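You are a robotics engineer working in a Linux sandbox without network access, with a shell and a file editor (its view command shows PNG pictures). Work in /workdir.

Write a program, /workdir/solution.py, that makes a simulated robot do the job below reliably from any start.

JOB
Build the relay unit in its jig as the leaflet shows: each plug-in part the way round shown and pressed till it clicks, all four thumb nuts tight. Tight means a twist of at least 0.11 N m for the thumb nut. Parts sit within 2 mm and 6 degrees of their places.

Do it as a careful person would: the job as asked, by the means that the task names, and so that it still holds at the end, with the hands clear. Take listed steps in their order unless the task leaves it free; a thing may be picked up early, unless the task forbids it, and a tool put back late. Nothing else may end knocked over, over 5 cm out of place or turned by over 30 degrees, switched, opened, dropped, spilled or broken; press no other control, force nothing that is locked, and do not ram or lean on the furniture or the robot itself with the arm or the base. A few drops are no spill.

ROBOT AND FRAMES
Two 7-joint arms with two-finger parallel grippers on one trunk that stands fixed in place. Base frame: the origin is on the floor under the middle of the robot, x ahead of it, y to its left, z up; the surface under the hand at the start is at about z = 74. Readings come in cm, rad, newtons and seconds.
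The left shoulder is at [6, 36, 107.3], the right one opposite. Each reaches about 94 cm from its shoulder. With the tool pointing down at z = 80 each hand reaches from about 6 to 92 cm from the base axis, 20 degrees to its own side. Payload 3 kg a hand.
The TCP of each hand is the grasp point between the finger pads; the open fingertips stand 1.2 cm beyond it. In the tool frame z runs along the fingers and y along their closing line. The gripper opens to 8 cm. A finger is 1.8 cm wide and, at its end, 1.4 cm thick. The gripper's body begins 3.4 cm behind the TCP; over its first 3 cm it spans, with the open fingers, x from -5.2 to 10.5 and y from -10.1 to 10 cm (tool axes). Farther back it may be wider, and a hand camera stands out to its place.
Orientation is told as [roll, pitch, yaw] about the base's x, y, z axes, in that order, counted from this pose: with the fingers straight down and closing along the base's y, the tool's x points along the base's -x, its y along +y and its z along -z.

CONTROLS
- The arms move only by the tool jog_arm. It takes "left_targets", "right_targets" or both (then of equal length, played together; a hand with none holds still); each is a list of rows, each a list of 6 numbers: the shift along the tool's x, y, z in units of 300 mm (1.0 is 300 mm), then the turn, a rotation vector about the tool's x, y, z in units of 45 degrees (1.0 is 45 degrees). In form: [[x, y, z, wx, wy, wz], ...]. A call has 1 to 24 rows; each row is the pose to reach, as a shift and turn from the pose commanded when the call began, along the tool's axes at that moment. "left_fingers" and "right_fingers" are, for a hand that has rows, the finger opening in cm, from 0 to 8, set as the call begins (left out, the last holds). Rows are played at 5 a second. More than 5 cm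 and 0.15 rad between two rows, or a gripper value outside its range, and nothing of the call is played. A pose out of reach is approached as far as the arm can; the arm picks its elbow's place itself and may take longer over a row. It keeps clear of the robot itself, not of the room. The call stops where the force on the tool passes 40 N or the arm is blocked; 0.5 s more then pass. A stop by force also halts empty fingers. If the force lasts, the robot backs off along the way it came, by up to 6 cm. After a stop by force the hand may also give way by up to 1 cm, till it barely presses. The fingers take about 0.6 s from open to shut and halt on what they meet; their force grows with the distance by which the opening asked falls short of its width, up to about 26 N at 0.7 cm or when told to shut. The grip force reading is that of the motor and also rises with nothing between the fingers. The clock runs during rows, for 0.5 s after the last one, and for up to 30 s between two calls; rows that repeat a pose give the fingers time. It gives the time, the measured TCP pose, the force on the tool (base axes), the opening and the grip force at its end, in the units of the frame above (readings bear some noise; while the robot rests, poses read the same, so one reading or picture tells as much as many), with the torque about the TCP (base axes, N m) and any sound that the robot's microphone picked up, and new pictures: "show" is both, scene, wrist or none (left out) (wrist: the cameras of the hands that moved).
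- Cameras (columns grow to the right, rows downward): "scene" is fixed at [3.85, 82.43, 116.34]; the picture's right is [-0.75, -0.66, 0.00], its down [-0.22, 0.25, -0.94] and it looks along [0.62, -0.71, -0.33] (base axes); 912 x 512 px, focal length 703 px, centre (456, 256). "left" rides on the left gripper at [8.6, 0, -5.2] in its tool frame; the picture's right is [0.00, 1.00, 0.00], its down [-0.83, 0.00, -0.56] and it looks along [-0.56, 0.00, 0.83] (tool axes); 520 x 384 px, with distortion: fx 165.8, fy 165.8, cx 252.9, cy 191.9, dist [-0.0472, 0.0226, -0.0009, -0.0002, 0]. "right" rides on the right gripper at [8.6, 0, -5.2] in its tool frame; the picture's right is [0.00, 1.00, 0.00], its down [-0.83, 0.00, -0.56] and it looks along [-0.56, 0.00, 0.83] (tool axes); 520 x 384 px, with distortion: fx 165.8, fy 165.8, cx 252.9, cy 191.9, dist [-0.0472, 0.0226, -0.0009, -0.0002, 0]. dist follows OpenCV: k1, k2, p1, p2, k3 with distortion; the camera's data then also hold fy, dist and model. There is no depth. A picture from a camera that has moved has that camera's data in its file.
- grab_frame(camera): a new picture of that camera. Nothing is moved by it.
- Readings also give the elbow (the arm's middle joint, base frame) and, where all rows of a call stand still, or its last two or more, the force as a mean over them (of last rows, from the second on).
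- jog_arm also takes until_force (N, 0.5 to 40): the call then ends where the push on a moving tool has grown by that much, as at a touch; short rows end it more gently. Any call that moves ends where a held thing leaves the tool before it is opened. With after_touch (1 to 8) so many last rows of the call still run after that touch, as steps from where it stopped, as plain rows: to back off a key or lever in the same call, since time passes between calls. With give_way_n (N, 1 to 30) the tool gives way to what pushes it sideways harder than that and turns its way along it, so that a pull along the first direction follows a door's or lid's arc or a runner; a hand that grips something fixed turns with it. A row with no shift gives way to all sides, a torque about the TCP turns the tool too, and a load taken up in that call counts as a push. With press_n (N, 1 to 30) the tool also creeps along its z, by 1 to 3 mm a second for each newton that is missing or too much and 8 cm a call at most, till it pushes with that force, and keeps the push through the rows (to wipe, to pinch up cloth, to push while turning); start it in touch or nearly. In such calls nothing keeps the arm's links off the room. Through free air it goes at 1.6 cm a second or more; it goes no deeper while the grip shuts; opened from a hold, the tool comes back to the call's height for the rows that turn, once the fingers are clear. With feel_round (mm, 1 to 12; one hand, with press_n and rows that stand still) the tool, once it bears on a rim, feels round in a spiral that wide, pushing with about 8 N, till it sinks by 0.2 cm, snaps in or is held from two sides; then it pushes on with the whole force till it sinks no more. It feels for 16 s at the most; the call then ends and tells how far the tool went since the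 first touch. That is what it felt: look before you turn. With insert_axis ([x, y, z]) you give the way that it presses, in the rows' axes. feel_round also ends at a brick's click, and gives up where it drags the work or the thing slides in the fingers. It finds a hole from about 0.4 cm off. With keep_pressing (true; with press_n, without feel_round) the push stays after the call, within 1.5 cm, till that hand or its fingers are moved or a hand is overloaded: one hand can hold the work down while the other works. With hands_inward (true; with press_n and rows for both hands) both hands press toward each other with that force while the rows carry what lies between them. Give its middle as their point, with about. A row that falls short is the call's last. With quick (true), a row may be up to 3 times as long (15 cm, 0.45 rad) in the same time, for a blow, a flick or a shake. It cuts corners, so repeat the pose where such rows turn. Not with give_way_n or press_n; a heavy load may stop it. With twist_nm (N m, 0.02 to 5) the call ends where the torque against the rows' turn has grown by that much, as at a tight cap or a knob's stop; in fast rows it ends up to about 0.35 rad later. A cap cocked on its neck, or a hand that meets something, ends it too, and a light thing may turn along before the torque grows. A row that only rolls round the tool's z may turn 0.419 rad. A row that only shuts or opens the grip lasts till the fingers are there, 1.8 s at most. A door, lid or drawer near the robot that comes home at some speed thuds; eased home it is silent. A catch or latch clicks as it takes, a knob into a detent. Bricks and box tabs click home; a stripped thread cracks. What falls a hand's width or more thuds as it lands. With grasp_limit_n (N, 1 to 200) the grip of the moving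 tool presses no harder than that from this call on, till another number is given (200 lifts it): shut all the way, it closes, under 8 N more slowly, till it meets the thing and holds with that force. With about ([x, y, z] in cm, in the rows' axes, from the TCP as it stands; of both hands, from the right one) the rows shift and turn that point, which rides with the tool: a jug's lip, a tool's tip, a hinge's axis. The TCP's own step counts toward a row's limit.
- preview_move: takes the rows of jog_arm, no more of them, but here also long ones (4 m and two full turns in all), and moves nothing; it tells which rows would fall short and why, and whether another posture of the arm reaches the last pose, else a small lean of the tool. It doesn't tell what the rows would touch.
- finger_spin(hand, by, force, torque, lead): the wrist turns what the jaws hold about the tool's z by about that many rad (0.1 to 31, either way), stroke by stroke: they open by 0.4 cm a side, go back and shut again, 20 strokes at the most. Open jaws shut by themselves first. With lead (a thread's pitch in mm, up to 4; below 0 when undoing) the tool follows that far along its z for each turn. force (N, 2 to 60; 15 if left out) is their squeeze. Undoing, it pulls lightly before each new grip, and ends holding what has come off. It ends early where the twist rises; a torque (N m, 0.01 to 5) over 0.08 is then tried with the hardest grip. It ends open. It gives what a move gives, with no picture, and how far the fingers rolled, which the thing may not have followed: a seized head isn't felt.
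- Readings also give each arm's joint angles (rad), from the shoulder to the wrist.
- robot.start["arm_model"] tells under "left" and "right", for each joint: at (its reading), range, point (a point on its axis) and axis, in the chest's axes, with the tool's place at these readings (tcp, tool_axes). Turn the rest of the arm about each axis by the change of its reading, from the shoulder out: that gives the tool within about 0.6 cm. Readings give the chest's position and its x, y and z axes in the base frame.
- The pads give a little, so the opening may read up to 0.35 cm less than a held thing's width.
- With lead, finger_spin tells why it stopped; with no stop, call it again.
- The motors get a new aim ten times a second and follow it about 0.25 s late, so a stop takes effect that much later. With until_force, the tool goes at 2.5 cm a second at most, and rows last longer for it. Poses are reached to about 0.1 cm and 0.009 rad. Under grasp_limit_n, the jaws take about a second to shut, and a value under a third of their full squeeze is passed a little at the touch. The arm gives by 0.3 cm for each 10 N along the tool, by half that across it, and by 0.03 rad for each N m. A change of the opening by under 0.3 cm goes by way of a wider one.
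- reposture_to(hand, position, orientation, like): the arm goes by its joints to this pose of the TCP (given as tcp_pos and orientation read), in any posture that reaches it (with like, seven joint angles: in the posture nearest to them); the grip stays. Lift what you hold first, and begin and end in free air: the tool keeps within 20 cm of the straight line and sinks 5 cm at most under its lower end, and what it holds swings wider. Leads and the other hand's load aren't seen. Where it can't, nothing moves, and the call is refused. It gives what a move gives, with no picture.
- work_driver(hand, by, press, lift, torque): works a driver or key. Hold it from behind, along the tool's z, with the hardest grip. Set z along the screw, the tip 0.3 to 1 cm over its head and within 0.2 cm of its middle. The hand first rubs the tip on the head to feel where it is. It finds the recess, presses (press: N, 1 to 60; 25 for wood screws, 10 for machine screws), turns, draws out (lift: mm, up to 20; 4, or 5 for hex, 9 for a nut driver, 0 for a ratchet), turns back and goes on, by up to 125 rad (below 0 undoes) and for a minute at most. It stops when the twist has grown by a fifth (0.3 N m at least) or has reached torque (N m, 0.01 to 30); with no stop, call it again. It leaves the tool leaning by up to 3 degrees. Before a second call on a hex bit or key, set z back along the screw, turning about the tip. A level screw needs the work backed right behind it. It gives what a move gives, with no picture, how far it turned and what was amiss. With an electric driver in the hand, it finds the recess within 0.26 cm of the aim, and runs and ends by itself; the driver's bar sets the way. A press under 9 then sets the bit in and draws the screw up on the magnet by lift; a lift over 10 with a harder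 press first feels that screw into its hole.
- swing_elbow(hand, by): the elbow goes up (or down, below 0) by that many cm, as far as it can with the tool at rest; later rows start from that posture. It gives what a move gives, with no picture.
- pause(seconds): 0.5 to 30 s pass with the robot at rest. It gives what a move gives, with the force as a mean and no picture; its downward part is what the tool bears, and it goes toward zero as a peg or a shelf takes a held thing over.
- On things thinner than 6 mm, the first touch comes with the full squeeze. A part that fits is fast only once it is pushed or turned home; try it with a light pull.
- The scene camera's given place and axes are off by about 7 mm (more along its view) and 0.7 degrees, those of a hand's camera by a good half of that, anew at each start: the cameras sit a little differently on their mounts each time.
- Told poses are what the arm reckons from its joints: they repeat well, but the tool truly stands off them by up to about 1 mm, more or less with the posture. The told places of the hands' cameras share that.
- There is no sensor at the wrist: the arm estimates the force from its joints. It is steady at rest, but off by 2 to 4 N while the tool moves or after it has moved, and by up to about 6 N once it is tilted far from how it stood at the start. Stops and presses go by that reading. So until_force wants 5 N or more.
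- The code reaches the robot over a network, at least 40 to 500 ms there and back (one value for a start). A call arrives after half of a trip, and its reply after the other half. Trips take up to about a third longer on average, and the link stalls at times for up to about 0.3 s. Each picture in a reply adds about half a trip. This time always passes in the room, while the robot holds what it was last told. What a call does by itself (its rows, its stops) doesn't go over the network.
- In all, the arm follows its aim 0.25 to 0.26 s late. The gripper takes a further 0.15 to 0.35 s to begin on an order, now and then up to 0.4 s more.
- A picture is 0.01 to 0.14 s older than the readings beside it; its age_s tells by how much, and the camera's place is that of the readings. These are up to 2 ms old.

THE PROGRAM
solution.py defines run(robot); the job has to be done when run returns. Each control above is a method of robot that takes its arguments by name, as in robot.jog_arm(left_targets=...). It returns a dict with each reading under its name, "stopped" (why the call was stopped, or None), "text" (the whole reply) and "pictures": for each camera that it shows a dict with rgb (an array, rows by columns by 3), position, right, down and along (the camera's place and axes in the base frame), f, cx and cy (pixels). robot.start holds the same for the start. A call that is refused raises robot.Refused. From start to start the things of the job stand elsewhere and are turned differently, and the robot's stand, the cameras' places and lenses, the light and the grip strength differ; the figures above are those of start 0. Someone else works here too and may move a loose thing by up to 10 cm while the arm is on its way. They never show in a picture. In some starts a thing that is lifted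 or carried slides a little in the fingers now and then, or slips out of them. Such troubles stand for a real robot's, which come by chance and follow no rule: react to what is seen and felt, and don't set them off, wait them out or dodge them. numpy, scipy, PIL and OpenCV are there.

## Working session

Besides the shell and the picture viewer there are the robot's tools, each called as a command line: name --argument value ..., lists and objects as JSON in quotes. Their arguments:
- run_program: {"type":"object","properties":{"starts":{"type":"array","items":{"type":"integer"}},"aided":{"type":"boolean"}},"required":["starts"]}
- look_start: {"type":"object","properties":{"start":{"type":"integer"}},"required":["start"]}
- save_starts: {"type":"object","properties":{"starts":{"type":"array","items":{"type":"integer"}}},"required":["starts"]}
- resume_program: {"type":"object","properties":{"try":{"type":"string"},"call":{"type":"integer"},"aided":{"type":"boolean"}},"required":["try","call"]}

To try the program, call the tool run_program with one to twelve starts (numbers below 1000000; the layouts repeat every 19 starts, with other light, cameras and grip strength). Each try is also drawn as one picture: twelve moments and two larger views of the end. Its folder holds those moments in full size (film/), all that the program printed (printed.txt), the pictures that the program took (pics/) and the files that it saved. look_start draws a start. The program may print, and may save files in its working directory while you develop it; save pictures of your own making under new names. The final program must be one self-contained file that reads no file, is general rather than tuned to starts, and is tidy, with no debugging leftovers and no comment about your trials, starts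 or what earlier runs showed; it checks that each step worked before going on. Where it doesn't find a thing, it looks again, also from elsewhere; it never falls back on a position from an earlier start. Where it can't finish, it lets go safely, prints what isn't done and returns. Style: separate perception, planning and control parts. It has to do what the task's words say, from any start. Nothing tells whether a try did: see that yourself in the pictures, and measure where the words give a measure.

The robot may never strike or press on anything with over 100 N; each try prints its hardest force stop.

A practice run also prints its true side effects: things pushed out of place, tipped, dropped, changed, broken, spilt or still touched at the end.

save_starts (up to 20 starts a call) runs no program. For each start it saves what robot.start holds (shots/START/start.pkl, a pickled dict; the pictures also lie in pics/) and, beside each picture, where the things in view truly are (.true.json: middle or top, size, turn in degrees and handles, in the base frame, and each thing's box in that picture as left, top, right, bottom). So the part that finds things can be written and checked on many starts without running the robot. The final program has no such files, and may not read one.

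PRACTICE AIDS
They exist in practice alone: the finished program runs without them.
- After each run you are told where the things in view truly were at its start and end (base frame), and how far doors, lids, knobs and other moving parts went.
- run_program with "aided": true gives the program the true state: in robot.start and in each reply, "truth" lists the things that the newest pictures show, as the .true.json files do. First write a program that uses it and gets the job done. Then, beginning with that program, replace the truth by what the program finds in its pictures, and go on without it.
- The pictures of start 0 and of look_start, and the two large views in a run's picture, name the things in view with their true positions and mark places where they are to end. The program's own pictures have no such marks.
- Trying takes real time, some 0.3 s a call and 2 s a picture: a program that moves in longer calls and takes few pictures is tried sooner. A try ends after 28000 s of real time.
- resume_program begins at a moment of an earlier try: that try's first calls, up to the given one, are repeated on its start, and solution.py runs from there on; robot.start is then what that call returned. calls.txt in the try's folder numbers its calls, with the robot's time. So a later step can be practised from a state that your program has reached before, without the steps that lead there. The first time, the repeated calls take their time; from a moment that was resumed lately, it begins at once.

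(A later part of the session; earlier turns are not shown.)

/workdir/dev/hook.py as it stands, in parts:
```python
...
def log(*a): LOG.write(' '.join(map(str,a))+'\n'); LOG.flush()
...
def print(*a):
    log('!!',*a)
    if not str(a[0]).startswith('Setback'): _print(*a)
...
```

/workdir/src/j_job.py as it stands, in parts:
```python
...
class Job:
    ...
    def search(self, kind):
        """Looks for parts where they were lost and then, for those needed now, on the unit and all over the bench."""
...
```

```bash
cd /workdir && cat src/j_job.py; grep -n "twist_nm" runs/028_start35/log.txt | cut -c1-600 | head -10
```

```text
# =============================================================================================
# The job
# =============================================================================================

TABLE_HEIGHT = 74.0
MOST_MOVES, MOST_DEAD_ENDS = 30, 4
OVERVIEWS = [shift(56, 10, 106) @ turn(Y, 15) @ DOWN, shift(60, -4, 104) @ turn(Y, 22) @ DOWN,
             shift(58, 22, 110) @ turn(Z, -30) @ turn(Y, 10) @ DOWN]
# For the right hand, and mirrored for the left: point on the bench, distance, yaw and pitch of the tool.
JIG_SHOTS = [(0, 0, 22, 0, -5), (0, 4, 22, 130, 20), (0, 3, 22, -50, 25)]
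BENCH_SHOTS = [(8, -22, 26, 40, 30), (32, -18, 26, 100, 20), (30, 20, 26, 0, 15), (42, 2, 26, 20, 25)]
CLOSER_SHOTS = [(x, y, 19, yaw, 25) for x, ys, yaw in (
    (4, (-28, -14, 0, 12), 70), (18, (26, 12, -4, -20, -32), -20), (32, (-28, -12, 4, 20), 60), (46, (24, 6, -12, -28), 0))
    for y in ys]


class Job:
    """Finds the things, and fits one kind of part after another."""

    def __init__(self, robot):
        self.link = Link(robot)
        self.cameras = {side: Camera(Arm(self.link, side)) for side in ('left', 'right')}
        self.scene, self.hands = None, {}

    def hand(self, side):
        """The hand of one side, with the other one out of its way."""
        for other in self.hands.values():
            if other.arm.side != side:
                other.park()
        return self.hands[side]

    def hand_near(self, point):
        return self.hand('left' if point[1] > 0 else 'right')

    def find_workplace(self):
        """Finds the jig and the leaflet from high above. Gives the picture that shows them."""
        camera, other = self.cameras['left'], self.cameras['right'].arm
        other.swing_to(rest_pose(other))
        for tool in OVERVIEWS:
            camera.arm.swing_to(tool)
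            view = camera.look()
            fit = find_jig([view], TABLE_HEIGHT)
            if fit.support > LIKELY:
                self.scene = Scene(fit.pose)
                view.gains = mat_gains(view, self.scene.bench, self.scene.things(), view.gains)
                self.scene.leaflet = find_leaflet([view], self.scene.bench, [])
                self.hands = {side: Hand(each, self.scene) for side, each in self.cameras.items()}
                return view
        raise Setback('the jig is nowhere to be seen')

    def shoot(self, side, shots):
        hand = self.hand(side)
        mirror = -hand.arm.reach.sign
        views = [hand.look_at(carry(self.scene.bench, (mirror * x, y, 1)), distance, mirror * yaw, pitch)
                 for x, y, distance, yaw, pitch in shots]
        return [view for view in views if view]

    def survey(self):
        """Looks over the whole bench, sets both cameras true on the jig, and finds the parts."""
        overview = self.find_workplace()
        views = [overview, *(view for side in self.hands for view in self.shoot(side, JIG_SHOTS + BENCH_SHOTS))]
        jigs = {}
        for side, camera in self.cameras.items():
            camera.mount, jigs[side] = calibrate([view for view in views if view.side == side], self.scene.jig)
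        self.scene.anchor(np.mean(list(jigs.values()), 0))
        for side, camera in self.cameras.items():
            camera.arm.add_bias(self.scene.jig[:3, 3] - jigs[side][:3, 3])
        for view in views:
            view.move_by(self.cameras[view.side].arm.bias)
        self.scene.leaflet = find_leaflet([overview], self.scene.bench, [])
        self.scene.discover(views)

    def look_round(self, point, distance):
        return self.hand_near(point).look_round(point, distance)

    def make_sure(self, parts):
        """Takes a closer look at parts that were found anew, and forgets those that turn out not to be there."""
        for part in parts:
            views = self.look_round(part.middle, 11 + part.kind.shape.radius)
            if views and self.scene.confirm(views, part) < LIKELY:
                self.scene.parts.remove(part)

    def search(self, kind):
        """Looks for parts where they were lost and then, for those needed now, on the unit and all over the bench."""
        scene = self.scene
        places, scene.lost = [*scene.lost, (kind, carry(scene.jig, 2 * Z))], []
        for distance, (wanted, point) in itertools.product((20, 15, 28), places):
            if scene.missing(wanted):
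                self.make_sure(scene.discover(self.look_round(point, distance), point))
        for shots, side in itertools.product((JIG_SHOTS + BENCH_SHOTS, CLOSER_SHOTS), self.hands):
            if scene.missing(kind):
                self.make_sure(scene.discover(self.shoot(side, shots)))

    def open_catches(self):
        """How many more plug-in parts count as fitted than are latched, going by the sounds."""
        return len(self.scene.latched()) - self.link.snaps + self.link.pops

    def mend_catches(self):
        """After a pop, presses the plug-in parts till one snaps in again; one that has left its socket is lost."""
        scene, centre = self.scene, carry(self.scene.jig, 3 * Z)
        hand = self.hand_near(centre)
        views = hand.look_round(centre, 16)
        astray = [part for part in scene.latched() if self.open_catches() > 0
                  and not (scene.shows(views, part, within=(0.4, 8)) and hand.press_in(part))]
        for part in astray if self.open_catches() > 0 else ():
            scene.lose(part)
        self.link.pops -= max(self.open_catches(), 0)

    def reclaim_latched(self, kind):
        """Counts a part in its socket as fitted if a snap is unaccounted for: lifting it would lift the unit."""
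        for part in self.scene.loose(kind) if kind.clicks and self.open_catches() < 0 else ():
            seat = self.scene.seat_under(part)
            if seat:
                self.scene.mark_fitted(part, seat)
                return True
        return False

    def advance(self, kind):
        """Makes one move towards fitting a part of this kind."""
        scene = self.scene
        self.search(kind)
        if self.reclaim_latched(kind):
            return
        transfer = plan_transfer(scene, [hand.arm.reach for hand in self.hands.values()], scene.loose(kind))
        if transfer is None:
            for part in scene.loose(kind):
                scene.lose(part)
            scene.mishaps.clear()
            raise DeadEnd(f'no {kind.name} is found where it can be taken')
        handling = Handling(self.hand(transfer.side), transfer)
        try:
            handling.run()
        except Setback as setback:
            handling.recover(setback)
            raise

    def next_kind(self):
        return next(filter(self.scene.open_seats, BUILD_ORDER), None)

    def fit_one_more(self):
        count, dead_ends = len(self.scene.fitted()), 0
        for _ in range(MOST_MOVES):
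            try:
                self.empty_hands()
                if self.open_catches() > 0 and self.scene.open_seats(GUARD_COVER):
                    self.mend_catches()
                self.advance(self.next_kind())
            except Setback as setback:
                print(f'Setback: {setback}.')
                dead_ends += isinstance(setback, DeadEnd)
            if len(self.scene.fitted()) > count:
                return
            if dead_ends == MOST_DEAD_ENDS:
                break
        raise Setback(f'a {self.next_kind().name} could not be fitted')

    def build(self):
        while self.next_kind():
            self.fit_one_more()
        if self.open_catches():
            raise Setback('a plug-in part was heard to come loose under the cover')

    def left_to_do(self):
        counts = {kind.name: len(self.scene.open_seats(kind) if self.scene else kind.seats) for kind in BUILD_ORDER}
        return ', '.join(f'{count} x {name}' for name, count in counts.items() if count) or 'none'

    def empty_hands(self):
        for hand in self.hands.values():
            hand.put_down_here()

    def stand_clear(self):
        for step in (self.empty_hands, *(hand.park for hand in self.hands.values())):
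            with contextlib.suppress(Setback):
                step()


def run(robot):
    job = Job(robot)
    try:
        job.survey()
        job.build()
        print('The relay unit is built.')
    except Setback as setback:
        print(f'Stopped: {setback}. Not fitted: {job.left_to_do()}.')
    finally:
        job.stand_clear()
398:   #420 t834 jog_ar r 24 {'twist_nm': 0.22} [64.98, -3.91, 82.16] F [0.7, -2.5, 3.8] Mz 0.16 w 1.8 33.2   
402:   #424 t843 jog_ar r 24 {'twist_nm': 0.14} [64.91, -3.86, 82.1] F [0.9, -0.8, 0.5] Mz -0.06 w 1.8 32.7 stopped in row 21 (right hand): the torque grew by the amount asked; the commanded pose is now the measured one  
431:   #452 t1040 jog_ar r 24 {'twist_nm': 0.22} [64.91, -18.1, 82.04] F [0.4, -0.9, 0.6] Mz -0.04 w 1.8 32.7   
435:   #456 t1047 jog_ar r 24 {'twist_nm': 0.14} [64.93, -18.07, 82.07] F [0.2, -1.4, 1.0] Mz 0.06 w 1.87 32.9 stopped in row 7 (right hand): the torque grew by the amount asked; the commanded pose is now the measured one  
464:   #484 t1242 jog_ar r 24 {'twist_nm': 0.22} [55.77, -3.2, 82.2] F [1.3, 0.3, -0.1] Mz 0.15 w 1.8 32.5 stopped in row 16 (right hand): the torque grew by the amount asked; the commanded pose is now the measured one  
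493:   #512 t1434 jog_ar r 24 {'twist_nm': 0.22} [55.71, -18.79, 82.0] F [0.3, 0.0, 0.7] Mz 0.11 w 1.84 32.8 stopped in row 6 (right hand): the torque grew by the amount asked; the commanded pose is now the measured one  
```

```bash
cd /workdir && for d in runs/028*; do echo "-- $d"; grep -E "twist_nm|finger_spin|finger" $d/log.txt | grep -E "twist_nm|spin|finger " | sed -E "s/.*(#[0-9]+) t[0-9]+ (\w+).*'twist_nm': ([0-9.]+).*Mz ([-0-9.]+) w ([0-9.]+) ([0-9.]+) *(stopped in row [0-9]+)?.*/\1 tw\3 f\6 \7/" | cut -c1-150 | grep tw0 | tr '\n' ';'; echo; done; grep -il crack runs/028*/log.txt; sed -n 385,406p runs/028_start35/log.txt | cut -c1-330
```

```text
-- runs/028_start34
#484 tw0.22 f34.8 stopped in row 8;#512 tw0.22 f35.4 ;#516 tw0.14 f35.2 ;#522 tw0.22 f35.3 ;#526 tw0.14 f35.0 ;#532 tw0.22 f35.4 stopped in row 4;#560 tw0.22 f35.1 stopped in row 4;#588 tw0.22 f34.7 stopped in row 3;
-- runs/028_start35
#420 tw0.22 f33.2 ;#424 tw0.14 f32.7 stopped in row 21;#452 tw0.22 f32.7 ;#456 tw0.14 f32.9 stopped in row 7;#484 tw0.22 f32.5 stopped in row 16;#512 tw0.22 f32.8 stopped in row 6;
-- runs/028_start36
#444 tw0.22 f36.8 stopped in row 4;#472 tw0.22 f36.7 stopped in row 23;#500 tw0.22 f36.8 ;#504 tw0.14 f37.2 stopped in row 23;#532 tw0.22 f37.4 ;#536 tw0.14 f37.2 stopped in row 21;
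-- runs/028_start37
#551 tw0.22 f25.6 ;#555 tw0.14 f25.8 ;#561 tw0.22 f25.6 ;#565 tw0.14 f25.7 stopped in row 3;#625 tw0.22 f26.2 ;#629 tw0.14 f25.3 stopped in row 3;#660 tw0.22 f26.2 ;#664 tw0.14 f26.0 stopped in row 11;#720 tw0.22 f26.1 ;#724 tw0.14 f25.8 stopped in row 4;
-- runs/028_start40
#458 tw0.22 f34.4 stopped in row 15;#486 tw0.22 f33.8 stopped in row 2;#514 tw0.22 f33.9 stopped in row 8;#547 tw0.22 f34.1 stopped in row 8;
-- runs/028_start41
#509 tw0.22 f40.5 stopped in row 10;#539 tw0.22 f40.9 stopped in row 14;#567 tw0.22 f40.8 stopped in row 24;#613 tw0.22 f40.9 stopped in row 16;
-- runs/028_start43
#434 tw0.22 f31.9 stopped in row 3;#462 tw0.22 f31.8 ;#466 tw0.14 f32.2 stopped in row 24;#600 tw0.22 f32.2 stopped in row 13;#681 tw0.22 f32.0 stopped in row 10;
-- runs/028_start44
#492 tw0.22 f42.5 ;#496 tw0.14 f41.6 ;#502 tw0.22 f41.9 stopped in row 10;#533 tw0.22 f42.4 ;#537 tw0.14 f41.6 stopped in row 3;#569 tw0.22 f42.0 ;#573 tw0.14 f41.9 ;#579 tw0.22 f42.3 ;#583 tw0.14 f42.4 stopped in row 4;#624 tw0.22 f41.7 stopped in row 5;
  inhand v91 s0.91 [-0.    0.03 -0.    0.05 -0.04 -0.  ] origin moved [-0.    0.03 -0.  ]
  seat [ 0.01 -0.    0.01  0.01  0.01  0.01]
   #411 t663 jog_ar r 4  [65.06, -3.9, 83.36] F [1.3, -1.0, -0.1] Mz 0.08 w 1.91 32.8   
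  inhand v92 s0.93 [ 0.    0.01 -0.   -0.06 -0.1  -0.  ] origin moved [ 0.    0.01 -0.  ]
  seat [ 0. -0.  0.  0.  0. -0.]
   #413 t665 jog_ar r 3  [64.99, -3.83, 83.15] F [0.8, -1.1, 0.5] Mz 0.13 w 1.91 33.0   
   #414 t667 jog_ar r 9 {'until_force': 5} [64.95, -3.85, 82.51] F [0.7, -0.3, 0.9] Mz -0.05 w 1.91 33.1 stopped in row 7 (right hand): the force on the tool changed by as much as was asked; the commanded pose now lies on the row's line, as far along as the tool got  
  nut on True at [-0.05 -0.    0.42 -0.01  0.25  0.47]
   #415 t729 finger r 0 {'by': 18, 'force': 22, 'torque': 0.16, 'lead': 0.8} [64.95, -3.9, 82.33] F [0.1, 0.5, 0.5] Mz 0.02 w 3.1 0.1   17.994
   #416 t789 finger r 0 {'by': 18, 'force': 22, 'torque': 0.16, 'lead': 0.8} [64.96, -3.92, 82.13] F [1.5, -0.4, 0.1] Mz 0.07 w 2.92 0.0   15.882
   #417 t823 finger r 0 {'by': 18, 'force': 22, 'torque': 0.16, 'lead': 0.8} [64.95, -3.89, 82.1] F [0.2, 0.7, -0.2] Mz 0.12 w 2.92 0.0 the twist at the wrist rose to the torque asked for  4.782
   #418 t824 jog_ar r 2  [64.95, -3.91, 82.05] F [1.2, -0.7, -0.8] Mz 0.18 w 2.92 0.0   
   #419 t826 jog_ar r 1 {'right_fingers': 0.0} [64.98, -3.91, 82.18] F [0.3, -0.9, 0.6] Mz 0.02 w 1.84 32.9   
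   #420 t834 jog_ar r 24 {'twist_nm': 0.22} [64.98, -3.91, 82.16] F [0.7, -2.5, 3.8] Mz 0.16 w 1.8 33.2   
   #421 t836 jog_ar r 1 {'right_fingers': 2.92} [64.91, -3.91, 82.07] F [0.7, -1.5, 0.5] Mz -0.02 w 2.88 0.1   
   #422 t837 jog_ar r 4  [64.91, -3.86, 82.09] F [1.5, 0.9, 0.3] Mz -0.05 w 2.88 0.0   
   #423 t838 jog_ar r 1 {'right_fingers': 0.0} [64.92, -3.86, 82.11] F [1.7, 0.6, 0.2] Mz -0.08 w 1.87 32.7   
   #424 t843 jog_ar r 24 {'twist_nm': 0.14} [64.91, -3.86, 82.1] F [0.9, -0.8, 0.5] Mz -0.06 w 1.8 32.7 stopped in row 21 (right hand): the torque grew by the amount asked; the commanded pose is now the measured one  
   #425 t845 jog_ar r 1 {'right_fingers': 2.88} [64.91, -3.86, 82.1] F [0.9, -0.9, 0.5] Mz 0.07 w 2.88 0.2   
   #426 t847 jog_ar r 4  [65.0, -3.87, 82.08] F [0.3, -0.1, 1.1] Mz 0.06 w 2.88 0.1   
   #427 t848 jog_ar r 1 {'right_fingers': 3.33} [65.0, -3.88, 82.08] F [0.4, -0.2, 0.9] Mz 0.08 w 3.28 0.0   
   #428 t849 jog_ar r 5  [64.95, -3.94, 84.95] F [1.6, -0.4, -0.8] Mz 0.04 w 3.28 0.0   
```

```bash
cd /workdir && cat > dev/nuts.py <<'EOF'
import sys,re,glob
for d in sorted(glob.glob(f'runs/{sys.argv[1]}*')):
    print('--',d); cur=[]
    for l in open(d+'/log.txt'):
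        if 'nut on' in l:
            if cur: print('  ',' '.join(cur))
            cur=['on' if 'True' in l else 'NOT']; tot=0
        m=re.search(r"finger (\w) 0 \{'by'.*\] F.* ([0-9.]+)\s*$",l)
        if m:
            tot+=float(m.group(2))
            if 'rose' in l or tot>36: cur.append(f"S{tot:.1f}{'!' if 'rose' in l else ''}")
        m=re.search(r"'twist_nm': ([0-9.]+).*w ([0-9.]+) ([0-9.]+) *(stopped in row (\d+))?",l)
        if m: cur.append(f"[{m.group(1)} w{m.group(2)} r{m.group(5)}]")
    print('  ',' '.join(cur))
EOF
python3 dev/nuts.py 028
```

```text
-- runs/028_start34
   on S38.0! [0.22 w1.88 r8]
   on S37.8! [0.22 w1.8 rNone] [0.14 w1.8 rNone] S38.0! [0.22 w1.8 rNone] [0.14 w1.8 rNone] S38.3! [0.22 w1.9 r4]
   on S38.2! [0.22 w1.8 r4]
   on S38.2! [0.22 w1.9 r3]
-- runs/028_start35
   on S38.7! [0.22 w1.8 rNone] [0.14 w1.8 r21]
   on S37.8! [0.22 w1.8 rNone] [0.14 w1.87 r7]
   on S38.2! [0.22 w1.8 r16]
   on S38.4! [0.22 w1.84 r6]
-- runs/028_start36
   on S38.3! [0.22 w1.86 r4]
   on S38.4! [0.22 w1.86 r23]
   on S38.7! [0.22 w1.77 rNone] [0.14 w1.77 r23]
   on S38.4! [0.22 w1.8 rNone] [0.14 w1.8 r21]
-- runs/028_start37
   on S38.0! [0.22 w1.84 rNone] [0.14 w1.84 rNone] S38.4! [0.22 w1.88 rNone] [0.14 w1.92 r3]
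   on S38.0! [0.22 w1.91 rNone] [0.14 w1.91 r3]
   on S37.9! [0.22 w1.86 rNone] [0.14 w1.91 r11]
   on S38.2! [0.22 w1.92 rNone] [0.14 w1.84 r4]
-- runs/028_start40
   on S38.5! [0.22 w1.78 r15]
   on S38.2! [0.22 w1.78 r2]
   on S38.2! [0.22 w1.85 r8]
   on S38.3! [0.22 w1.85 r8]
-- runs/028_start41
   on S38.0! [0.22 w1.87 r10]
   on S38.0! [0.22 w1.79 r14]
   on S38.1! [0.22 w1.87 r24]
   on S38.2! [0.22 w1.9 r16]
-- runs/028_start43
   on S38.2! [0.22 w1.8 r3]
   on S38.2! [0.22 w1.79 rNone] [0.14 w1.79 r24]
   on S38.5! [0.22 w1.79 r13]
   on S38.5! [0.22 w1.79 r10]
-- runs/028_start44
   on S37.8! [0.22 w1.79 rNone] [0.14 w1.81 rNone] S38.1! [0.22 w1.88 r10]
   on S37.9! [0.22 w1.82 rNone] [0.14 w1.88 r3]
   on S37.9! [0.22 w1.79 rNone] [0.14 w1.79 rNone] S38.2! [0.22 w1.79 rNone] [0.14 w1.88 r4]
   on S38.3! [0.22 w1.79 r5]
```

```bash
cd /workdir && cat src/a_geometry.py src/b_catalogue.py
```

```text
"""Builds the relay unit in its jig, in the order and the way round that the leaflet shows.

Parts of this file: geometry, catalogue (what the things look like), perception, planning,
control, and the job. Lengths are in cm, poses are 4 x 4 matrices in the robot's base frame.
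"""
import contextlib
import functools
import itertools
from dataclasses import dataclass, field, replace

import cv2
import numpy as np
from scipy import ndimage
from scipy.linalg import block_diag
from scipy.spatial.transform import Rotation

# =============================================================================================
# Geometry
# =============================================================================================

X, Y, Z = np.eye(3)


def pose(rotation=np.eye(3), position=(0, 0, 0)):
    result = np.eye(4)
    result[:3, :3] = rotation
    result[:3, 3] = position
    return result


def shift(x=0.0, y=0.0, z=0.0):
    return pose(position=(x, y, z))


def turn(axis, degrees):
    return pose(Rotation.from_rotvec(np.radians(degrees) * np.asarray(axis)).as_matrix())


def turn_about(point, axis, degrees):
    return shift(*point) @ turn(axis, degrees) @ shift(*-point)


def inverse(frame):
    return pose(frame[:3, :3].T, -frame[:3, 3] @ frame[:3, :3])


def carry(frame, points):
    """Points given in a frame, told in the frame's parent."""
    return np.asarray(points) @ frame[:3, :3].T + frame[:3, 3]


def from_step(step):
    """The pose for a shift and a rotation vector."""
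    return pose(Rotation.from_rotvec(step[3:]).as_matrix(), step[:3])


def step_between(start, end):
    """Shift and rotation vector that lead from one pose to another, in the first one's axes."""
    relative = inverse(start) @ end
    return np.r_[relative[:3, 3], Rotation.from_matrix(relative[:3, :3]).as_rotvec()]


def separation(first, second):
    """Distance (cm) and angle (degrees) between two poses."""
    step = step_between(first, second)
    return length(step[:3]), np.degrees(length(step[3:]))


def length(vectors):
    return np.linalg.norm(vectors, axis=-1)


def unit(vectors):
    return vectors / np.maximum(length(vectors), 1e-9)[..., None]


def heading(vector):
    return np.degrees(np.arctan2(vector[1], vector[0]))


def lean(frame):
    """Angle between a frame's z axis and the vertical, in degrees."""
    return np.degrees(np.arccos(np.clip(frame[2, 2], -1, 1)))


def upward_axis(frame):
    """The direction along one of a frame's own axes that points most nearly up."""
    index = abs(frame[2, :3]).argmax()
    return tuple(np.sign(frame[2, index]) * np.eye(3)[index])


def levelled(frame, pivot=(0, 0, 0)):
    """A frame, tipped about one of its points until its upward axis is vertical."""
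    swing, centre = np.cross(frame[:3, :3] @ upward_axis(frame), Z), carry(frame, pivot)
    return turn_about(centre, unit(swing), np.degrees(np.arcsin(length(swing)))) @ frame


def wrapped(degrees):
    return (degrees + 180) % 360 - 180


@dataclass
class Solid:
    """A box, or an upright cylinder that fills it."""
    colour: str
    centre: np.ndarray
    half: np.ndarray
    is_round: bool = False

    def skeleton(self):
        """Points along the solid's edges, corners included."""
        steps = [np.linspace(-half, half, int(min(4 * half, 60)) + 2) for half in self.half]
        if self.is_round:
            angles = spread(np.pi, min(0.8, 0.8 / self.half[0]))
            ring = self.half[0] * np.c_[np.cos(angles), np.sin(angles), 0 * angles]
            return self.centre + np.vstack([ring + z * Z for z in (*steps[2][:-1:3], self.half[2])])
        ends = [(-half, half) for half in self.half]
        return self.centre + [offset for axis in range(3) for offset in
                              itertools.product(*ends[:axis], steps[axis], *ends[axis + 1:])]


def box(colour, x, y, width, depth, bottom, top):
    return Solid(colour, np.array([x, y, (bottom + top) / 2]),
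                 np.array([width, depth, top - bottom]) / 2)


def cylinder(colour, x, y, diameter, bottom, top):
    solid = box(colour, x, y, diameter, diameter, bottom, top)
    solid.is_round = True
    return solid


def spread(half, pitch):
    """Evenly spaced values within +-half that keep off the ends."""
    count = max(1, round(2 * half / pitch))
    return ((np.arange(count) + 0.5) / count * 2 - 1) * half


class Shape:
    """A rigid thing made of solids, with the queries that seeing and planning need."""

    def __init__(self, solids, pitch=0.25):
        self.solids, self.pitch = solids, pitch
        self.colours = [solid.colour for solid in solids]
        self.centres = np.array([solid.centre for solid in solids], np.float32)
        self.halves = np.array([solid.half for solid in solids], np.float32)
        self.is_round = np.array([solid.is_round for solid in solids])
        self.low = (self.centres - self.halves).min(0).astype(float)
        self.high = (self.centres + self.halves).max(0).astype(float)
        self.middle = (self.low + self.high) / 2
        self.radius = length(self.high - self.low) / 2
        self.corners = np.array(list(itertools.product(*zip(self.low, self.high))))
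        self.fixed_edges = np.array([[*point, *tangent, index]
                                     for index, solid in enumerate(solids)
                                     for point, tangent in self._edges_of(solid)])

    def _edges_of(self, solid):
        sides = [(-half, half) if half > 0.03 else (0.0,) for half in solid.half]
        if solid.is_round:
            for angle in spread(np.pi, min(self.pitch / solid.half[0], 0.6)):
                out = np.array([np.cos(angle), np.sin(angle), 0])
                for height in sides[2]:
                    yield solid.centre + solid.half[0] * out + height * Z, np.cross(Z, out)
            return
        for axis in np.flatnonzero(solid.half > 0.16):
            places = list(sides)
            places[axis] = spread(solid.half[axis] - 0.08, self.pitch)
            for offset in itertools.product(*places):
                yield solid.centre + offset, np.eye(3)[axis]

    def edges(self, eye):
        """Points on the edges and on the cylinders' outlines: place, tangent, solid's index."""
        rows = [self.fixed_edges]
        for index in np.flatnonzero(self.is_round & (self.halves[:, 2] > 0.12)):
            centre, half = self.centres[index], self.halves[index]
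            towards = (eye - centre) * [1, 1, 0]
            cosine = half[0] / max(length(towards), 1e-6)
            if cosine < 0.9:
                across = np.cross(Z, unit(towards)) * np.sqrt(1 - cosine ** 2)
                rows.append([[*centre + half[0] * (cosine * unit(towards) + side * across) + z * Z,
                              *Z, index]
                             for side in (-1, 1) for z in spread(half[2], min(self.pitch, 0.3))])
        rows = np.vstack(rows)
        return rows[:, :3], rows[:, 3:6], rows[:, 6].astype(int)

    def normals(self, points, solids):
        """The way that the faces of these solids look at points on them, taking each for a box."""
        offsets = (points - self.centres[solids]) / self.halves[solids]
        return np.sign(offsets) * np.eye(3)[abs(offsets).argmax(1)]

    def cast(self, eye, rays):
        """For each ray: how far it goes (inf on a miss) and the solid that it meets (or -1)."""
        rays = np.where(abs(rays) < 1e-6, 1e-6, rays).astype(np.float32)
        offsets = (self.centres - eye).astype(np.float32)
        enter, leave = [], []
        for axis in range(3):
            middle = offsets[:, axis] / rays[:, axis, None]
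            reach = self.halves[:, axis] / abs(rays[:, axis, None])
            enter.append(middle - reach)
            leave.append(middle + reach)
        if self.is_round.any():
            flat, radius = offsets[self.is_round, :2], self.halves[self.is_round, 0]
            square = (rays[:, :2] ** 2).sum(1)[:, None]
            middle = rays[:, :2] @ flat.T / square
            inside = middle ** 2 - ((flat ** 2).sum(1) - radius ** 2) / square
            reach = np.sign(inside) * np.sqrt(abs(inside))
            enter[0][:, self.is_round], leave[0][:, self.is_round] = middle - reach, middle + reach
        enter = np.maximum(np.maximum(enter[0], enter[1]), enter[2])
        leave = np.minimum(np.minimum(leave[0], leave[1]), leave[2])
        enter[(enter > leave) | (enter < 0)] = np.inf
        distance = enter.min(1)
        return distance, np.where(np.isfinite(distance), enter.argmin(1), -1)


class Bulk:
    """The solids of several placed shapes, for telling how near two such sets come."""

    def __init__(self, placed, keep=lambda solid: True):
        solids = [(solid, place) for shape, place in placed for solid in shape.solids
                  if solid.half.min() > 0.03 and keep(solid)]
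        self.axes = np.float32([place[:3, :3] for _, place in solids])
        self.centres = np.float32([carry(place, solid.centre) for solid, place in solids])
        self.halves = np.float32([solid.half for solid, _ in solids])
        self.is_round = np.array([solid.is_round for solid, _ in solids])
        self.points = np.float32(np.vstack([carry(place, solid.skeleton) for solid, place in solids]))
        self.low, self.high = self.points.min(0), self.points.max(0)

    def distances(self, points, which=slice(None)):
        """Signed distances from the points to the solids, one row for each solid."""
        offsets = abs((np.float32(points) - self.centres[which, None]) @ self.axes[which])
        beyond, is_round = offsets - self.halves[which, None], self.is_round[which]
        beyond[is_round, :, 0] += length(offsets[is_round, :, :2]) - offsets[is_round, :, 0]
        beyond[is_round, :, 1] = -1e3
        x, y, z = np.moveaxis(beyond, 2, 0)
        outside = np.sqrt(np.maximum(x, 0) ** 2 + np.maximum(y, 0) ** 2 + np.maximum(z, 0) ** 2)
        return outside + np.minimum(np.maximum(np.maximum(x, y), z), 0)

    def gap(self, place, other, enough=3.0):
        """The gap to another bulk when this one is put at place; no more than enough."""
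        back, result = inverse(place), enough
        theirs = carry(back, other.points)
        theirs = theirs[((theirs > self.low - enough) & (theirs < self.high + enough)).all(1)]
        if len(theirs):
            result = min(result, self.distances(theirs).min())
        reach = abs(back[:3, :3] @ other.axes) @ other.halves[:, :, None]
        near = (abs(carry(back, other.centres) - (self.low + self.high) / 2)
                < reach[:, :, 0] + (self.high - self.low) / 2 + max(result, 0)).all(1)
        if near.any() and result > 0:
            result = min(result, other.distances(carry(place, self.points), near).min())
        return float(result)


# =============================================================================================
# Catalogue. Each thing's frame has the axes of the leaflet's view from above: x to the right,
# y to the back. The origin lies under a small part's foot, and on the top face of a plate.
# =============================================================================================

STUDS = [(-7.1, 4.6), (7.1, 4.6), (-7.8, -4.6), (7.8, -4.6)]
STUD_HEIGHT, COLLAR_HEIGHT, BASE_HEIGHT = 6.0, 0.8, 1.2
BOARD_THICKNESS, COVER_THICKNESS, SPACER_HEIGHT = 0.16, 0.3, 4.0
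SIDES = (-1, 1)

JIG = Shape([
    box('black', 0, 0, 20.92, 14.92, -BASE_HEIGHT + 0.04, -0.45),
    box('white', 0, 0, 17.92, 11.93, -0.45, 0),
    *(cylinder('brass', x, y, 1.12, 0, COLLAR_HEIGHT) for x, y in STUDS),
    cylinder('brass', 0, 0, 1.0, 0, COLLAR_HEIGHT),
    *(cylinder('grey', x, y, 0.48, COLLAR_HEIGHT, STUD_HEIGHT) for x, y in STUDS),
    *(box('white', 8.26 * a, 6.53 * b, 3.44, 0.9, -0.45, 0.25) for a in SIDES for b in SIDES),
    *(box('white', 9.53 * a, 5.05 * b, 0.9, 2.06, -0.45, 0.25) for a in SIDES for b in SIDES),
], pitch=0.5)

BOARD = Shape([
    box('green', 0, 0, 17, 11, -BOARD_THICKNESS, 0),
    box('blue', 0, -0.4, 2.36, 2.36, 0, 2.8),
    box('black', 0, -4.35, 1.18, 0.78, 0, 0.12),
    *(cylinder('brass', x, y, 0.98, 0, 0.01) for x, y in STUDS),
    *(cylinder('any', x, y, 0.55, 0, 0.02) for x, y in STUDS),
    *(box('black', x, 3.1, 1.44, 2.86, 0, 0.66) for x in (-4.5, -1.5, 1.5, 4.5)),
    *(box('green', x, -4.4, 3.24, 1.44, 0, 0.66) for x in (-3.2, 3.2)),
    box('yellow', -6.4, -0.8, 1.02, 2.84, 0, 1.05),
    box('red', -3.7, -0.8, 1.02, 2.84, 0, 1.05),
    box('purple', 3.6, -0.8, 1.08, 3.44, 0, 1.03),
    box('white', 6.6, -0.8, 1.65, 2.8, 0, 1.0),
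], pitch=0.35)

COVER = Shape([
    box('any', 0, 0, 17.96, 11.96, -COVER_THICKNESS + 0.03, 0),
    box('dark', 0, 0, 4.3, 1.12, 0, 1.78),
    box('yellow', 0, -4.75, 6.0, 1.36, 0, 0.02),
    *(cylinder('hole', x, y, 0.66, 0, 0.02) for x, y in STUDS),
], pitch=0.35)

RELAY = Shape([box('orange', 0, 0, 1.25, 2.86, 0.62, 2.88), box('dark', 0, 0, 0.98, 2.46, 0, 0.62),
               box('white', 0, 0.95, 0.8, 0.68, 2.88, 2.98)])
RED_FUSE, YELLOW_FUSE = (Shape([
    box(colour, 0, 0, 0.85, 2.85, 0.62, 2.66), box('grey', 0, 0, 0.6, 2.36, 0, 0.62),
    *(box('grey', 0, side, 0.26, 0.4, 2.66, 2.69) for side in SIDES)]) for colour in ('red', 'yellow'))
CARD = Shape([box('purple', -0.26, 0, 0.18, 3.38, 0.6, 3.46), box('purple', 0.09, 0, 0.52, 3.38, 0.6, 1.09),
              box('grey', 0.095, 0, 0.53, 2.77, 1.09, 3.15), box('dark', 0, 0, 0.54, 2.96, 0, 0.6)])
CONVERTER = Shape([box('black', 0, 0, 1.55, 2.65, 0.62, 2.56), box('black', 0, 0, 1.25, 2.26, 0, 0.62),
                   cylinder('white', 0, 0.7, 0.71, 2.57, 2.6), box('dark', 0, 0, 1.55, 2.65, 2.56, 2.57)])
PLUG = Shape([box('green', 0, 0, 3.15, 1.45, 0.62, 2.37), box('dark', 0, 0, 2.86, 1.06, 0, 0.62),
              *(cylinder('mark', x, 0.22, 0.28, 2.37, 2.41) for x in spread(1.5, 0.5))])
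SPACER = Shape([cylinder('white', 0, 0, 1.19, 0, SPACER_HEIGHT),
                cylinder('dark', 0, 0, 0.53, -0.01, SPACER_HEIGHT + 0.01)])
NUT = Shape([cylinder('brass', 0, 0, 1.96, 0.38, 1.28), cylinder('brass', 0, 0, 1.2, 0, 0.38),
             cylinder('dark', 0, 0, 0.49, -0.01, 1.29)])


@dataclass(eq=False)
class Kind:
    """A sort of part.

    Seats are where its origin belongs, told from the top of the base; entry is how far above a
    seat it meets its socket or stud. Telltales are the solids whose colours give it away, and the
    handle is what the fingers may grip. A half turn about any of the symmetries changes nothing.
    """
    name: str
    shape: Shape
    seats: list
    entry: float
    clicks: bool = True
    symmetries: tuple = ()
    telltales: tuple = (0,)
    handle: Solid = None

    def __post_init__(self):
        self.handle = self.handle or self.shape.solids[0]
        self.is_plate, self.is_round = self.shape.radius > 5, self.handle.is_round
        self.marks = [solid.centre for solid in self.shape.solids
                      if self.clicks and solid.colour in ('white', 'mark')]


BOARD_TOP = COLLAR_HEIGHT + BOARD_THICKNESS
SOCKET_FLOOR = BOARD_TOP + 0.35
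COVER_TOP = BOARD_TOP + SPACER_HEIGHT + COVER_THICKNESS
MAIN_BOARD = Kind('main board', BOARD, [(0, 0, BOARD_TOP)], STUD_HEIGHT - COLLAR_HEIGHT, clicks=False,
                  telltales=(1,), handle=BOARD.solids[1])
GUARD_COVER = Kind('guard cover', COVER, [(0, 0, COVER_TOP)], STUD_HEIGHT - COVER_TOP + COVER_THICKNESS,
                   clicks=False, telltales=(2, 1), handle=COVER.solids[1])
THUMB_NUT = Kind('thumb nut', NUT, [(*stud, COVER_TOP) for stud in STUDS], STUD_HEIGHT - COVER_TOP,
                 clicks=False, symmetries=(2,))
BUILD_ORDER = [
    MAIN_BOARD,
    Kind('relay', RELAY, [(x, 3.1, SOCKET_FLOOR) for x in (-4.5, -1.5, 1.5, 4.5)], 0.31),
    Kind('red fuse', RED_FUSE, [(-3.7, -0.8, SOCKET_FLOOR)], 0.7, symmetries=(2,)),
    Kind('yellow fuse', YELLOW_FUSE, [(-6.4, -0.8, SOCKET_FLOOR)], 0.7, symmetries=(2,)),
    Kind('logic card', CARD, [(3.6, -0.8, SOCKET_FLOOR)], 0.68, handle=box('any', 0, 0, 0.7, 3.3, 1.09, 3.17)),
    Kind('power converter', CONVERTER, [(6.6, -0.8, SOCKET_FLOOR)], 0.65, telltales=(0, 2)),
    Kind('terminal plug', PLUG, [(x, -4.4, SOCKET_FLOOR) for x in (-3.2, 3.2)], 0.31),
    Kind('spacer', SPACER, [(*stud, BOARD_TOP) for stud in STUDS], STUD_HEIGHT - BOARD_TOP, clicks=False,
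         symmetries=(0, 1, 2)),
    GUARD_COVER,
    THUMB_NUT,
]

# What is fixed to the bench around the jig, told from the point of the bench top under the jig.
BENCH_FRONT, BENCH_BACK, BENCH_LEFT, BENCH_RIGHT = -39.0, 38.0, -56.0, 62.0
MAT_LEFT, MAT_RIGHT = -41.0, 55.0
TRAY_HEIGHT = 0.5
BENCH_TOP = Shape([box('any', 0, -1.5, 240, 80, -3, 0)], pitch=50)
WALL = Shape([box('any', 0, 43.5, 240, 10, 0, 120)], pitch=50)
TRAYS = Shape([
    box('dark', -26, -4.5, 19, 17, -1, TRAY_HEIGHT), box('dark', 26, -8, 19, 10, -1, TRAY_HEIGHT),
    *(cylinder('grey', x, -5.5, 0.35, TRAY_HEIGHT, 1.8) for x in (18.8, 23.6, 28.4, 33.2)),
    *(box('black', x, y, 1, 12, 0, 1) for x, y in ((-31, 13.5), (-21, 13.5), (21, 6.5), (31, 6.5))),
    box('black', -26, 13.5, 9, 2, 0, 0.2), box('black', 26, 6.5, 9, 2, 0, 0.2),
    *(box('grey', 11.6 * side, 0, 2.2, 2.3, -1, 0.22) for side in SIDES),
    *(cylinder('grey', 11.7 * side, 0, 0.9, 0.22, 0.45) for side in SIDES)], pitch=0.8)
POCKETS = [*((x, 6, 1.75, 3.15) for x in (-7.2, -2.4, 2.4, 7.2)), (-7.2, 0, 1.35, 3.15), (-2.4, 0, 1.35, 3.15),
           (2.4, 0, 1.35, 3.75), (7.2, 0, 1.95, 3.05), (-4, -6, 3.55, 1.75), (4, -6, 3.55, 1.75)]
POCKET_RIMS = Shape([
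    box('dark', x + a * (width - 0.3) / 2, y + b * (depth - 0.3) / 2, 0.3 if a else width, 0.3 if b else depth,
        TRAY_HEIGHT, 0.93)
    for x, y, width, depth in POCKETS for a, b in ((1, 0), (-1, 0), (0, 1), (0, -1))], pitch=50)
NEIGHBOUR = Shape([box('motley', -68.3, -5.2, 40, 15.2, 0, 1.2), box('motley', -73, -4, 38, 16, 0, 5.5),
                   box('motley', -68.6, 12, 40, 13, 0, 1.5)], pitch=50)
LEAFLET, LEAFLET_TILT = Shape([box('white', 0, 0, 42.0, 0.02, 0, 30.0)], pitch=1), turn(X, -28)
LEAFLET_BULK = [(Shape([box('motley', 0, 0.25, 42.6, 0.7, -0.4, 30.3)], pitch=50), LEAFLET_TILT),
                (Shape([box('motley', 0, 7.5, 42.4, 15, 0, 0.3), box('motley', 0, 11.5, 22, 8, 0, 13)], pitch=50),
                 shift())]
FURNITURE = [(BENCH_TOP, shift()), (WALL, shift()), (TRAYS, shift()), (POCKET_RIMS, shift(-26, -4.5)),
             (NEIGHBOUR, shift()), *((shape, shift(-70.8, 18.4) @ place) for shape, place in LEAFLET_BULK)]

# The hand, in the tool frame.
DOWN = pose(np.diag([-1.0, 1.0, -1.0]))
HAND_CAMERA = turn(Y, -34.2) @ turn(Z, 90)
HAND_CAMERA[:3, 3] = 8.63, 0, -5.2
PALM = Shape([box('any', 0, 0, 4.0, 20.4, -6.0, -3.45), box('any', 0, 0, 5.4, 20.8, -12.8, -6.0),
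              box('any', -3.9, 0, 2.7, 3.4, -8.5, -4.7), box('any', 0, 0, 7.6, 19, -15.5, -11.2),
              cylinder('any', 0, 0, 9.2, -27, -11.0)], pitch=50)
HAND_BODY = [
    (PALM, shift()),
    (Shape([box('any', 0, 0, 2.7, 2.7, -2.9, -0.3)], pitch=50), HAND_CAMERA),
    (Shape([box('any', 3, 0, 7, 1.2, -0.6, 0.6)], pitch=50), shift(3, 0, -9.7) @ turn(Y, -24))]


@functools.lru_cache
def fingers(opening, margin=0.0):
    tiers = ((1.8, 1.36, -1.1, 1.2 + margin), (2.0, 2.0, -2.0, -1.1), (2.1, 2.65, -3.6, -2.0))
    return Shape([box('any', 0, side * (opening + thick + margin) / 2, wide + 2 * margin,
                      thick + margin, low, high)
                  for side in SIDES for wide, thick, low, high in tiers], pitch=50)
```

```bash
cd /workdir && cat src/e_scene.py src/f_planning.py; cat dev/ed.py
```

```text
@dataclass(eq=False)
class Part:
    """A part, the seat that it is fitted in, and the close pictures of it where it lies."""
    kind: Kind
    pose: np.ndarray
    seat: tuple = None
    views: tuple = ()

    @property
    def middle(self):
        return carry(self.pose, self.kind.shape.middle)

    @property
    def placed(self):
        return self.kind.shape, self.pose


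class Scene:
    """What is known to be where, which parts have gone astray, and which arm had a mishap at which pose."""

    def __init__(self, jig):
        self.leaflet, self.parts, self.lost, self.mishaps = None, [], [], []
        self.anchor(jig)

    def anchor(self, jig):
        self.jig = shift(*jig[:3, 3]) @ turn(Z, heading(jig[:, 0]))
        self.bench = self.jig @ shift(z=-BASE_HEIGHT)

    def things(self, *without):
        """Shape and pose of everything but the given parts; the bench top comes first."""
        return [*((shape, self.bench @ place) for shape, place in FURNITURE), (JIG, self.jig),
                *((shape, self.leaflet @ place) for shape, place in LEAFLET_BULK if self.leaflet is not None),
                *(part.placed for part in self.parts if part not in without)]

    def loose(self, kind=None):
        return [part for part in self.parts if part.seat is None and kind in (None, part.kind)]

    def fitted(self, kind=None):
        return [part for part in self.parts if part.seat is not None and kind in (None, part.kind)]

    def latched(self):
        return [part for part in self.fitted() if part.kind.clicks]

    def open_seats(self, kind):
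        return [seat for seat in kind.seats if seat not in [part.seat for part in self.fitted(kind)]]

    def missing(self, kind):
        return len(self.open_seats(kind)) - len(self.loose(kind))

    @property
    def clutter_top(self):
        """A level above all parts whose places are not known; a lost plate may lie on the tips of the studs."""
        return self.bench[2, 3] + (10.3 if self.missing(MAIN_BOARD) or self.missing(GUARD_COVER) else 5.3)

    def discover(self, views, around=None):
        """Adds the missing parts that the pictures show, on the whole bench or around a point, and gives them."""
        known = len(self.parts)
        low, high = np.array([BENCH_LEFT, BENCH_FRONT, 0.3]), np.array([BENCH_RIGHT, BENCH_BACK, 4.2])
        if around is not None:
            x, y, _ = carry(inverse(self.bench), around)
            low[:2], high = np.maximum(low[:2], (x - 18, y - 18)), np.r_[np.minimum(high[:2], (x + 18, y + 18)), 8.5]
        for plates in (True, False):
            kinds = [kind for kind in BUILD_ORDER if kind.is_plate == plates and self.missing(kind)]
            ballot = kinds and Ballot(views, self.things(), self.bench, low, high)
            for kind in sorted(kinds, key=lambda each: len(each.telltales)):
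                self.parts += [Part(kind, sighting.pose) for sighting in
                               find_parts(views, ballot, kind, self.missing(kind), self.things())]
        return self.parts[known:]

    def lose(self, part, since=None):
        """Notes where to look for a part: at its last place, and along its way from an earlier one."""
        way = (part.pose if since is None else since)[:2, 3] - part.pose[:2, 3]
        self.parts.remove(part)
        self.lost += [(part.kind, np.r_[part.middle[:2] + share * way, self.bench[2, 3] + 1])
                      for share in np.linspace(0, 1, 1 + int(np.ceil((length(way) - 6) / 20)))]

    def confirm(self, views, part):
        """Refines a loose part's pose from close pictures, and tells how sure it is that the part is there.

        Where they show it on the same spot but another way round, its earlier pictures have a say too.
        """
        kind, others = part.kind, self.things(part)
        anchor = kind.shape.solids[kind.telltales[0]].centre
        spot = carry(part.pose, anchor)
        sighting = recognise(views, kind, spot, anchor, others, [part.pose])
        earlier = part.views[-8:] if length(carry(sighting.pose, anchor) - spot) < 0.5 else ()
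        if earlier and separation(nearest_twin(kind, sighting.pose, part.pose), part.pose)[1] > 45:
            joint = recognise([*earlier, *views], kind, spot, anchor, others, [part.pose, sighting.pose])
            sighting = joint if joint.quality > sighting.quality - 0.15 else sighting
        if sighting.quality > LIKELY:
            part.pose, part.views = sighting.pose, (*earlier, *views)
        return sighting.quality

    def doubt(self, point):
        """Gives up the poses of the loose parts round a point, so that they are looked for anew."""
        for part in self.loose():
            if length(part.middle - point) < 12:
                self.lose(part)

    def seat_under(self, part):
        """The open seat that a part stands in or just over, or None."""
        offsets = {seat: part.pose[:3, 3] - carry(self.jig, seat) for seat in self.open_seats(part.kind)}
        return next((seat for seat, offset in offsets.items()
                     if length(offset[:2]) < 0.6 and abs(offset[2]) < 0.7 and lean(part.pose) < 20), None)

    def shows(self, views, part, enough=LIKELY, within=None):
        """Whether the pictures show a part within so many cm and degrees of the pose that it is thought to have."""
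        fit = fit_pose(views, *part.placed, (5, 3, 2, 1.5), stiffness_of(0.15, 2), self.things(part))
        within = within or (0.25, 1.2 if part.kind.is_plate else 5)
        return fit.support > enough and np.less(separation(fit.pose, part.pose), within).all()

    def lacks(self, view, part):
        """Whether a picture has a clear sight of a part's place, and the part is not there."""
        in_sight = view.sees(carry(part.pose, [part.kind.handle.centre]), self.things(part)).all()
        return in_sight and not self.shows([view], part, 0.3, (0.25, 6))

    def mark_fitted(self, part, seat):
        part.seat, part.pose = seat, nearest_twin(part.kind, self.jig @ shift(*seat), part.pose)

    def seat_pose(self, views, part, seat):
        """Where the pictures put a seat: sockets go by the board, all else by the base and its studs."""
        carrier = self.fitted(MAIN_BOARD)[0] if part.kind.clicks else None
        shape, place = carrier.placed if carrier else (JIG, self.jig)
        others = [each for each in self.things(carrier) if each[0] is not JIG]
        fit = fit_pose(views, shape, place, (4, 2.5, 1.5, 1.5), stiffness_of(0.08, 0.15), others)
        return (fit.pose if fit.support > 0.45 else place) @ shift(*seat) @ shift(z=-BOARD_TOP if carrier else 0)


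# =============================================================================================
# Planning
# =============================================================================================

UPPER_ARM, FOREARM, FOREARM_BEND = 32.66, 39.28, np.radians(12.1)
WRIST_OFFSET, TOOL_LENGTH = 8.8, 20.7
HAND_BULK = Bulk(HAND_BODY)


@functools.lru_cache
def finger_bulk(opening):
    return Bulk([(fingers(opening), shift())])


@dataclass
class Posture:
    """An arm with its elbow up. Twist, bend and roll are the angles of its last three joints from
    their middles, in degrees, and sideways is the sine of the tool's lean out of the arm's plane."""
    elbow: np.ndarray
    wrist: np.ndarray
    stretch: float
    twist: float
    bend: float
    roll: float
    lean: float
    sideways: float

    def is_feasible(self, in_passing=False):
        nearest = 26 + 20 * ramp(self.sideways, 0.35, 0.75) - 6 * in_passing
        return (nearest < self.stretch < 71.4 + 0.2 * in_passing and abs(self.roll) < 152 + 6 * in_passing
                and self.twist < 110 + 15 * in_passing and -12 - 10 * in_passing < self.bend < 165)

    @property
    def is_easy(self):
        """Whether the wrist keeps well away from the robot, from its stops, and from flipping over."""
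        is_tame = self.lean < 22 or self.stretch > 60 or self.bend > 20 and self.sideways < 0.55
        return is_tame and abs(self.roll) < 145 and self.stretch < 70 and self.is_feasible()

    @property
    def strain(self):
        return float(ramp(self.stretch, 66, 71.4) + ramp(self.bend, 20, -12)
                     + ramp(abs(self.roll), 100, 160) + 5 * self.sideways ** 2 * ramp(self.stretch, 66, 40))


class Reach:
    """What one arm can reach."""

    def __init__(self, side, readings):
        model = readings['arm_model'][side]
        self.side, self.sign = side, 1 if side == 'left' else -1
        self.shoulder = np.array(readings['chest position']) + model['point'][0]
        self.middle_yaw = self.sign * np.degrees(np.mean(model['range'][6]))

    def posture(self, tool):
        axis = tool[:3, 2]
        flange = tool[:3, 3] - TOOL_LENGTH * axis
        outwards = unit((flange - self.shoulder) * [1, 1, 0])
        forearm = unit(outwards - Z)
        for _ in range(8):
            ahead = forearm + 0.35 * ramp(forearm @ axis, 0.7, 0.95) * unit(outwards + Z)
            back = -unit(ahead - (ahead @ axis) * axis)
            span = flange + WRIST_OFFSET * back - self.shoulder
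            stretch, outwards = length(span), unit(span * [1, 1, 0])
            cosine = (FOREARM ** 2 + stretch ** 2 - UPPER_ARM ** 2) / (2 * FOREARM * stretch)
            slope = np.arcsin(span[2] / stretch) - np.arccos(np.clip(cosine, -1, 1))
            forearm = outwards * np.cos(slope - FOREARM_BEND) + Z * np.sin(slope - FOREARM_BEND)
        wrist = self.shoulder + span
        yaw = np.degrees(np.arctan2(back @ tool[:3, 1], back @ tool[:3, 0]))
        twist = np.degrees(np.arccos(np.clip(np.cross(axis, back) @ np.cross(Z, outwards), -1, 1)))
        return Posture(wrist - FOREARM * (outwards * np.cos(slope) + Z * np.sin(slope)), wrist, stretch, twist,
                       np.degrees(np.arctan2(-forearm @ back, forearm @ axis)),
                       wrapped(yaw - self.middle_yaw), lean(tool @ DOWN), abs(np.cross(outwards, axis)[2]))

    def coordinates(self, tool):
        """Position, tilt and yaw of the tool, the yaw counted the way that the wrist can go."""
        swing = np.cross(-Z, tool[:3, 2])
        tilt = unit(swing) * np.arctan2(length(swing), -tool[2, 2])
        yaw = heading(Rotation.from_rotvec(-tilt).apply(-tool[:3, 0]))
        posture = self.posture(tool)
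        expected = heading(posture.wrist - self.shoulder) + self.middle_yaw + posture.roll
        return np.r_[tool[:3, 3], tilt[:2], np.radians(expected + wrapped(yaw - expected))]


def from_coordinates(values):
    return from_step(np.r_[values[:5], 0]) @ turn(Z, np.degrees(values[5])) @ DOWN


def along_path(corners, stride, angle):
    """Coordinates at even steps along straight legs; the first corner is left out."""
    steps = []
    for start, end in zip(corners, corners[1:]):
        count = int(np.ceil(max(length((end - start)[:3]) / stride, length((end - start)[3:]) / angle)))
        steps += [start + (end - start) * (k + 1) / count for k in range(count)]
    return steps


class Clearance:
    """Tells how much room an arm has among given obstacles."""

    def __init__(self, reach, obstacles):
        self.reach, self.bulk = reach, Bulk(obstacles)

    def of_fingers(self, tool, opening, enough=2.0):
        return finger_bulk(round(opening, 1)).gap(tool, self.bulk, enough)

    def of_arm(self, tool, enough=3.0, in_passing=False):
        """The least gap of the hand's body and the forearm; negative where out of reach."""
        posture = self.reach.posture(tool)
        if not posture.is_feasible(in_passing):
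            return -1.0
        links = np.linspace(posture.wrist, posture.elbow, 8)
        return HAND_BULK.gap(tool, self.bulk, min(enough, self.bulk.distances(links).min() - 8))

    def of_all(self, tool, opening, load=None, in_passing=False):
        gap = min(self.of_arm(tool, 2.0, in_passing), self.of_fingers(tool, opening))
        return gap if load is None else min(gap, load.gap(tool, self.bulk, 2.0))

    def routes(self, start, goal, opening, load=None, floor=0.0):
        """The corners of free ways between two tool poses that pass over a level, the plainest first."""
        ends = [self.reach.coordinates(tool) for tool in (start, goal)]
        tight = [min(self.of_all(tool, opening, load, True) - 0.15, 0.5) for tool in (start, goal)]
        points = np.vstack([bulk.points for bulk in (HAND_BULK, finger_bulk(round(opening, 1)), load) if bulk])
        lowest = max(max(tool[2, 3], floor - (points @ tool[2, :3]).min()) for tool in (start, goal))

        @functools.lru_cache(None)
        def is_free(one, other, margin):
            """Near an end that is tight itself, less than the margin will do."""
            for values in along_path([np.array(one), np.array(other)], 1.5, 0.15):
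                needed = min(margin, *(gap + 0.25 * length((values - end)[:2]) + 2 * length((values - end)[3:])
                                       for gap, end in zip(tight, ends)))
                if self.of_all(from_coordinates(values), opening, load, True) < needed:
                    return False
            return True

        def way_out(end, height, inwards, aside):
            """From a far end the hand may first draw aside, and then towards its shoulder as it rises."""
            towards = (self.reach.shoulder - end[:3])[:2]
            low = min(height, end[2] + 4) if inwards or aside else height
            beside = end[:2] + np.array([-0.4 * abs(aside), aside]) * (end[0] == max(ends[0][0], ends[1][0]))
            return [end, np.r_[end[:2], low, end[3:]], np.r_[beside, low, end[3:]],
                    np.r_[beside + inwards * ramp(length(towards), 40, 62) * unit(towards), height, end[3:]]]

        ways = sorted(itertools.product((0, 2, 4, 7, 11, 17), (0, 6, 14, 24), (0, 7, -7), (False, True)),
                      key=lambda way: np.abs(way) @ (1, 0.6, 2, 5))
        for margin, (rise, inwards, aside, upright) in itertools.product((1.3, 0.7), ways):
            out, back = (way_out(end, lowest + rise, inwards, aside) for end in ends)
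            corners = [*out, (out[-1] + back[-1]) / 2 * [1, 1, 1, not upright, not upright, 1], *back[::-1]]
            legs = [(tuple(one), tuple(other)) for one, other in zip(corners, corners[1:])]
            if all(is_free(*leg, margin) for leg in sorted(legs, key=lambda leg: length(np.subtract(*leg)))):
                yield corners

    def viewpoints(self, target, distance, yaw, pitch, opening=8.0):
        """Free tool poses that aim the hand's camera at a point, nearest to the wish first."""
        choices = itertools.product(range(-180, 180, 20), (0, -15, 15, -30, 30, -45), (0, 3, 7, 12))
        for swing, tip, farther in sorted(choices, key=lambda c: abs(c[0]) / 12 + abs(c[1]) / 8 + c[2]):
            tool = turn(Z, yaw + swing) @ turn(Y, pitch + tip) @ DOWN
            tool[:3, 3] = target - carry(tool @ HAND_CAMERA, (distance + farther) * Z)
            if abs(pitch + tip) <= 35 and self.of_all(tool, opening) >= 1.5:
                yield tool
def sub(f,*pairs):
    f=f if '/' in f else __import__('glob').glob('/workdir/src/'+f+'_*.py')[0]
    s=open(f).read()
    for a,b in zip(pairs[::2],pairs[1::2]):
        assert s.count(a)==1,(f,a,s.count(a)); s=s.replace(a,b)
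    open(f,'w').write(s)
```

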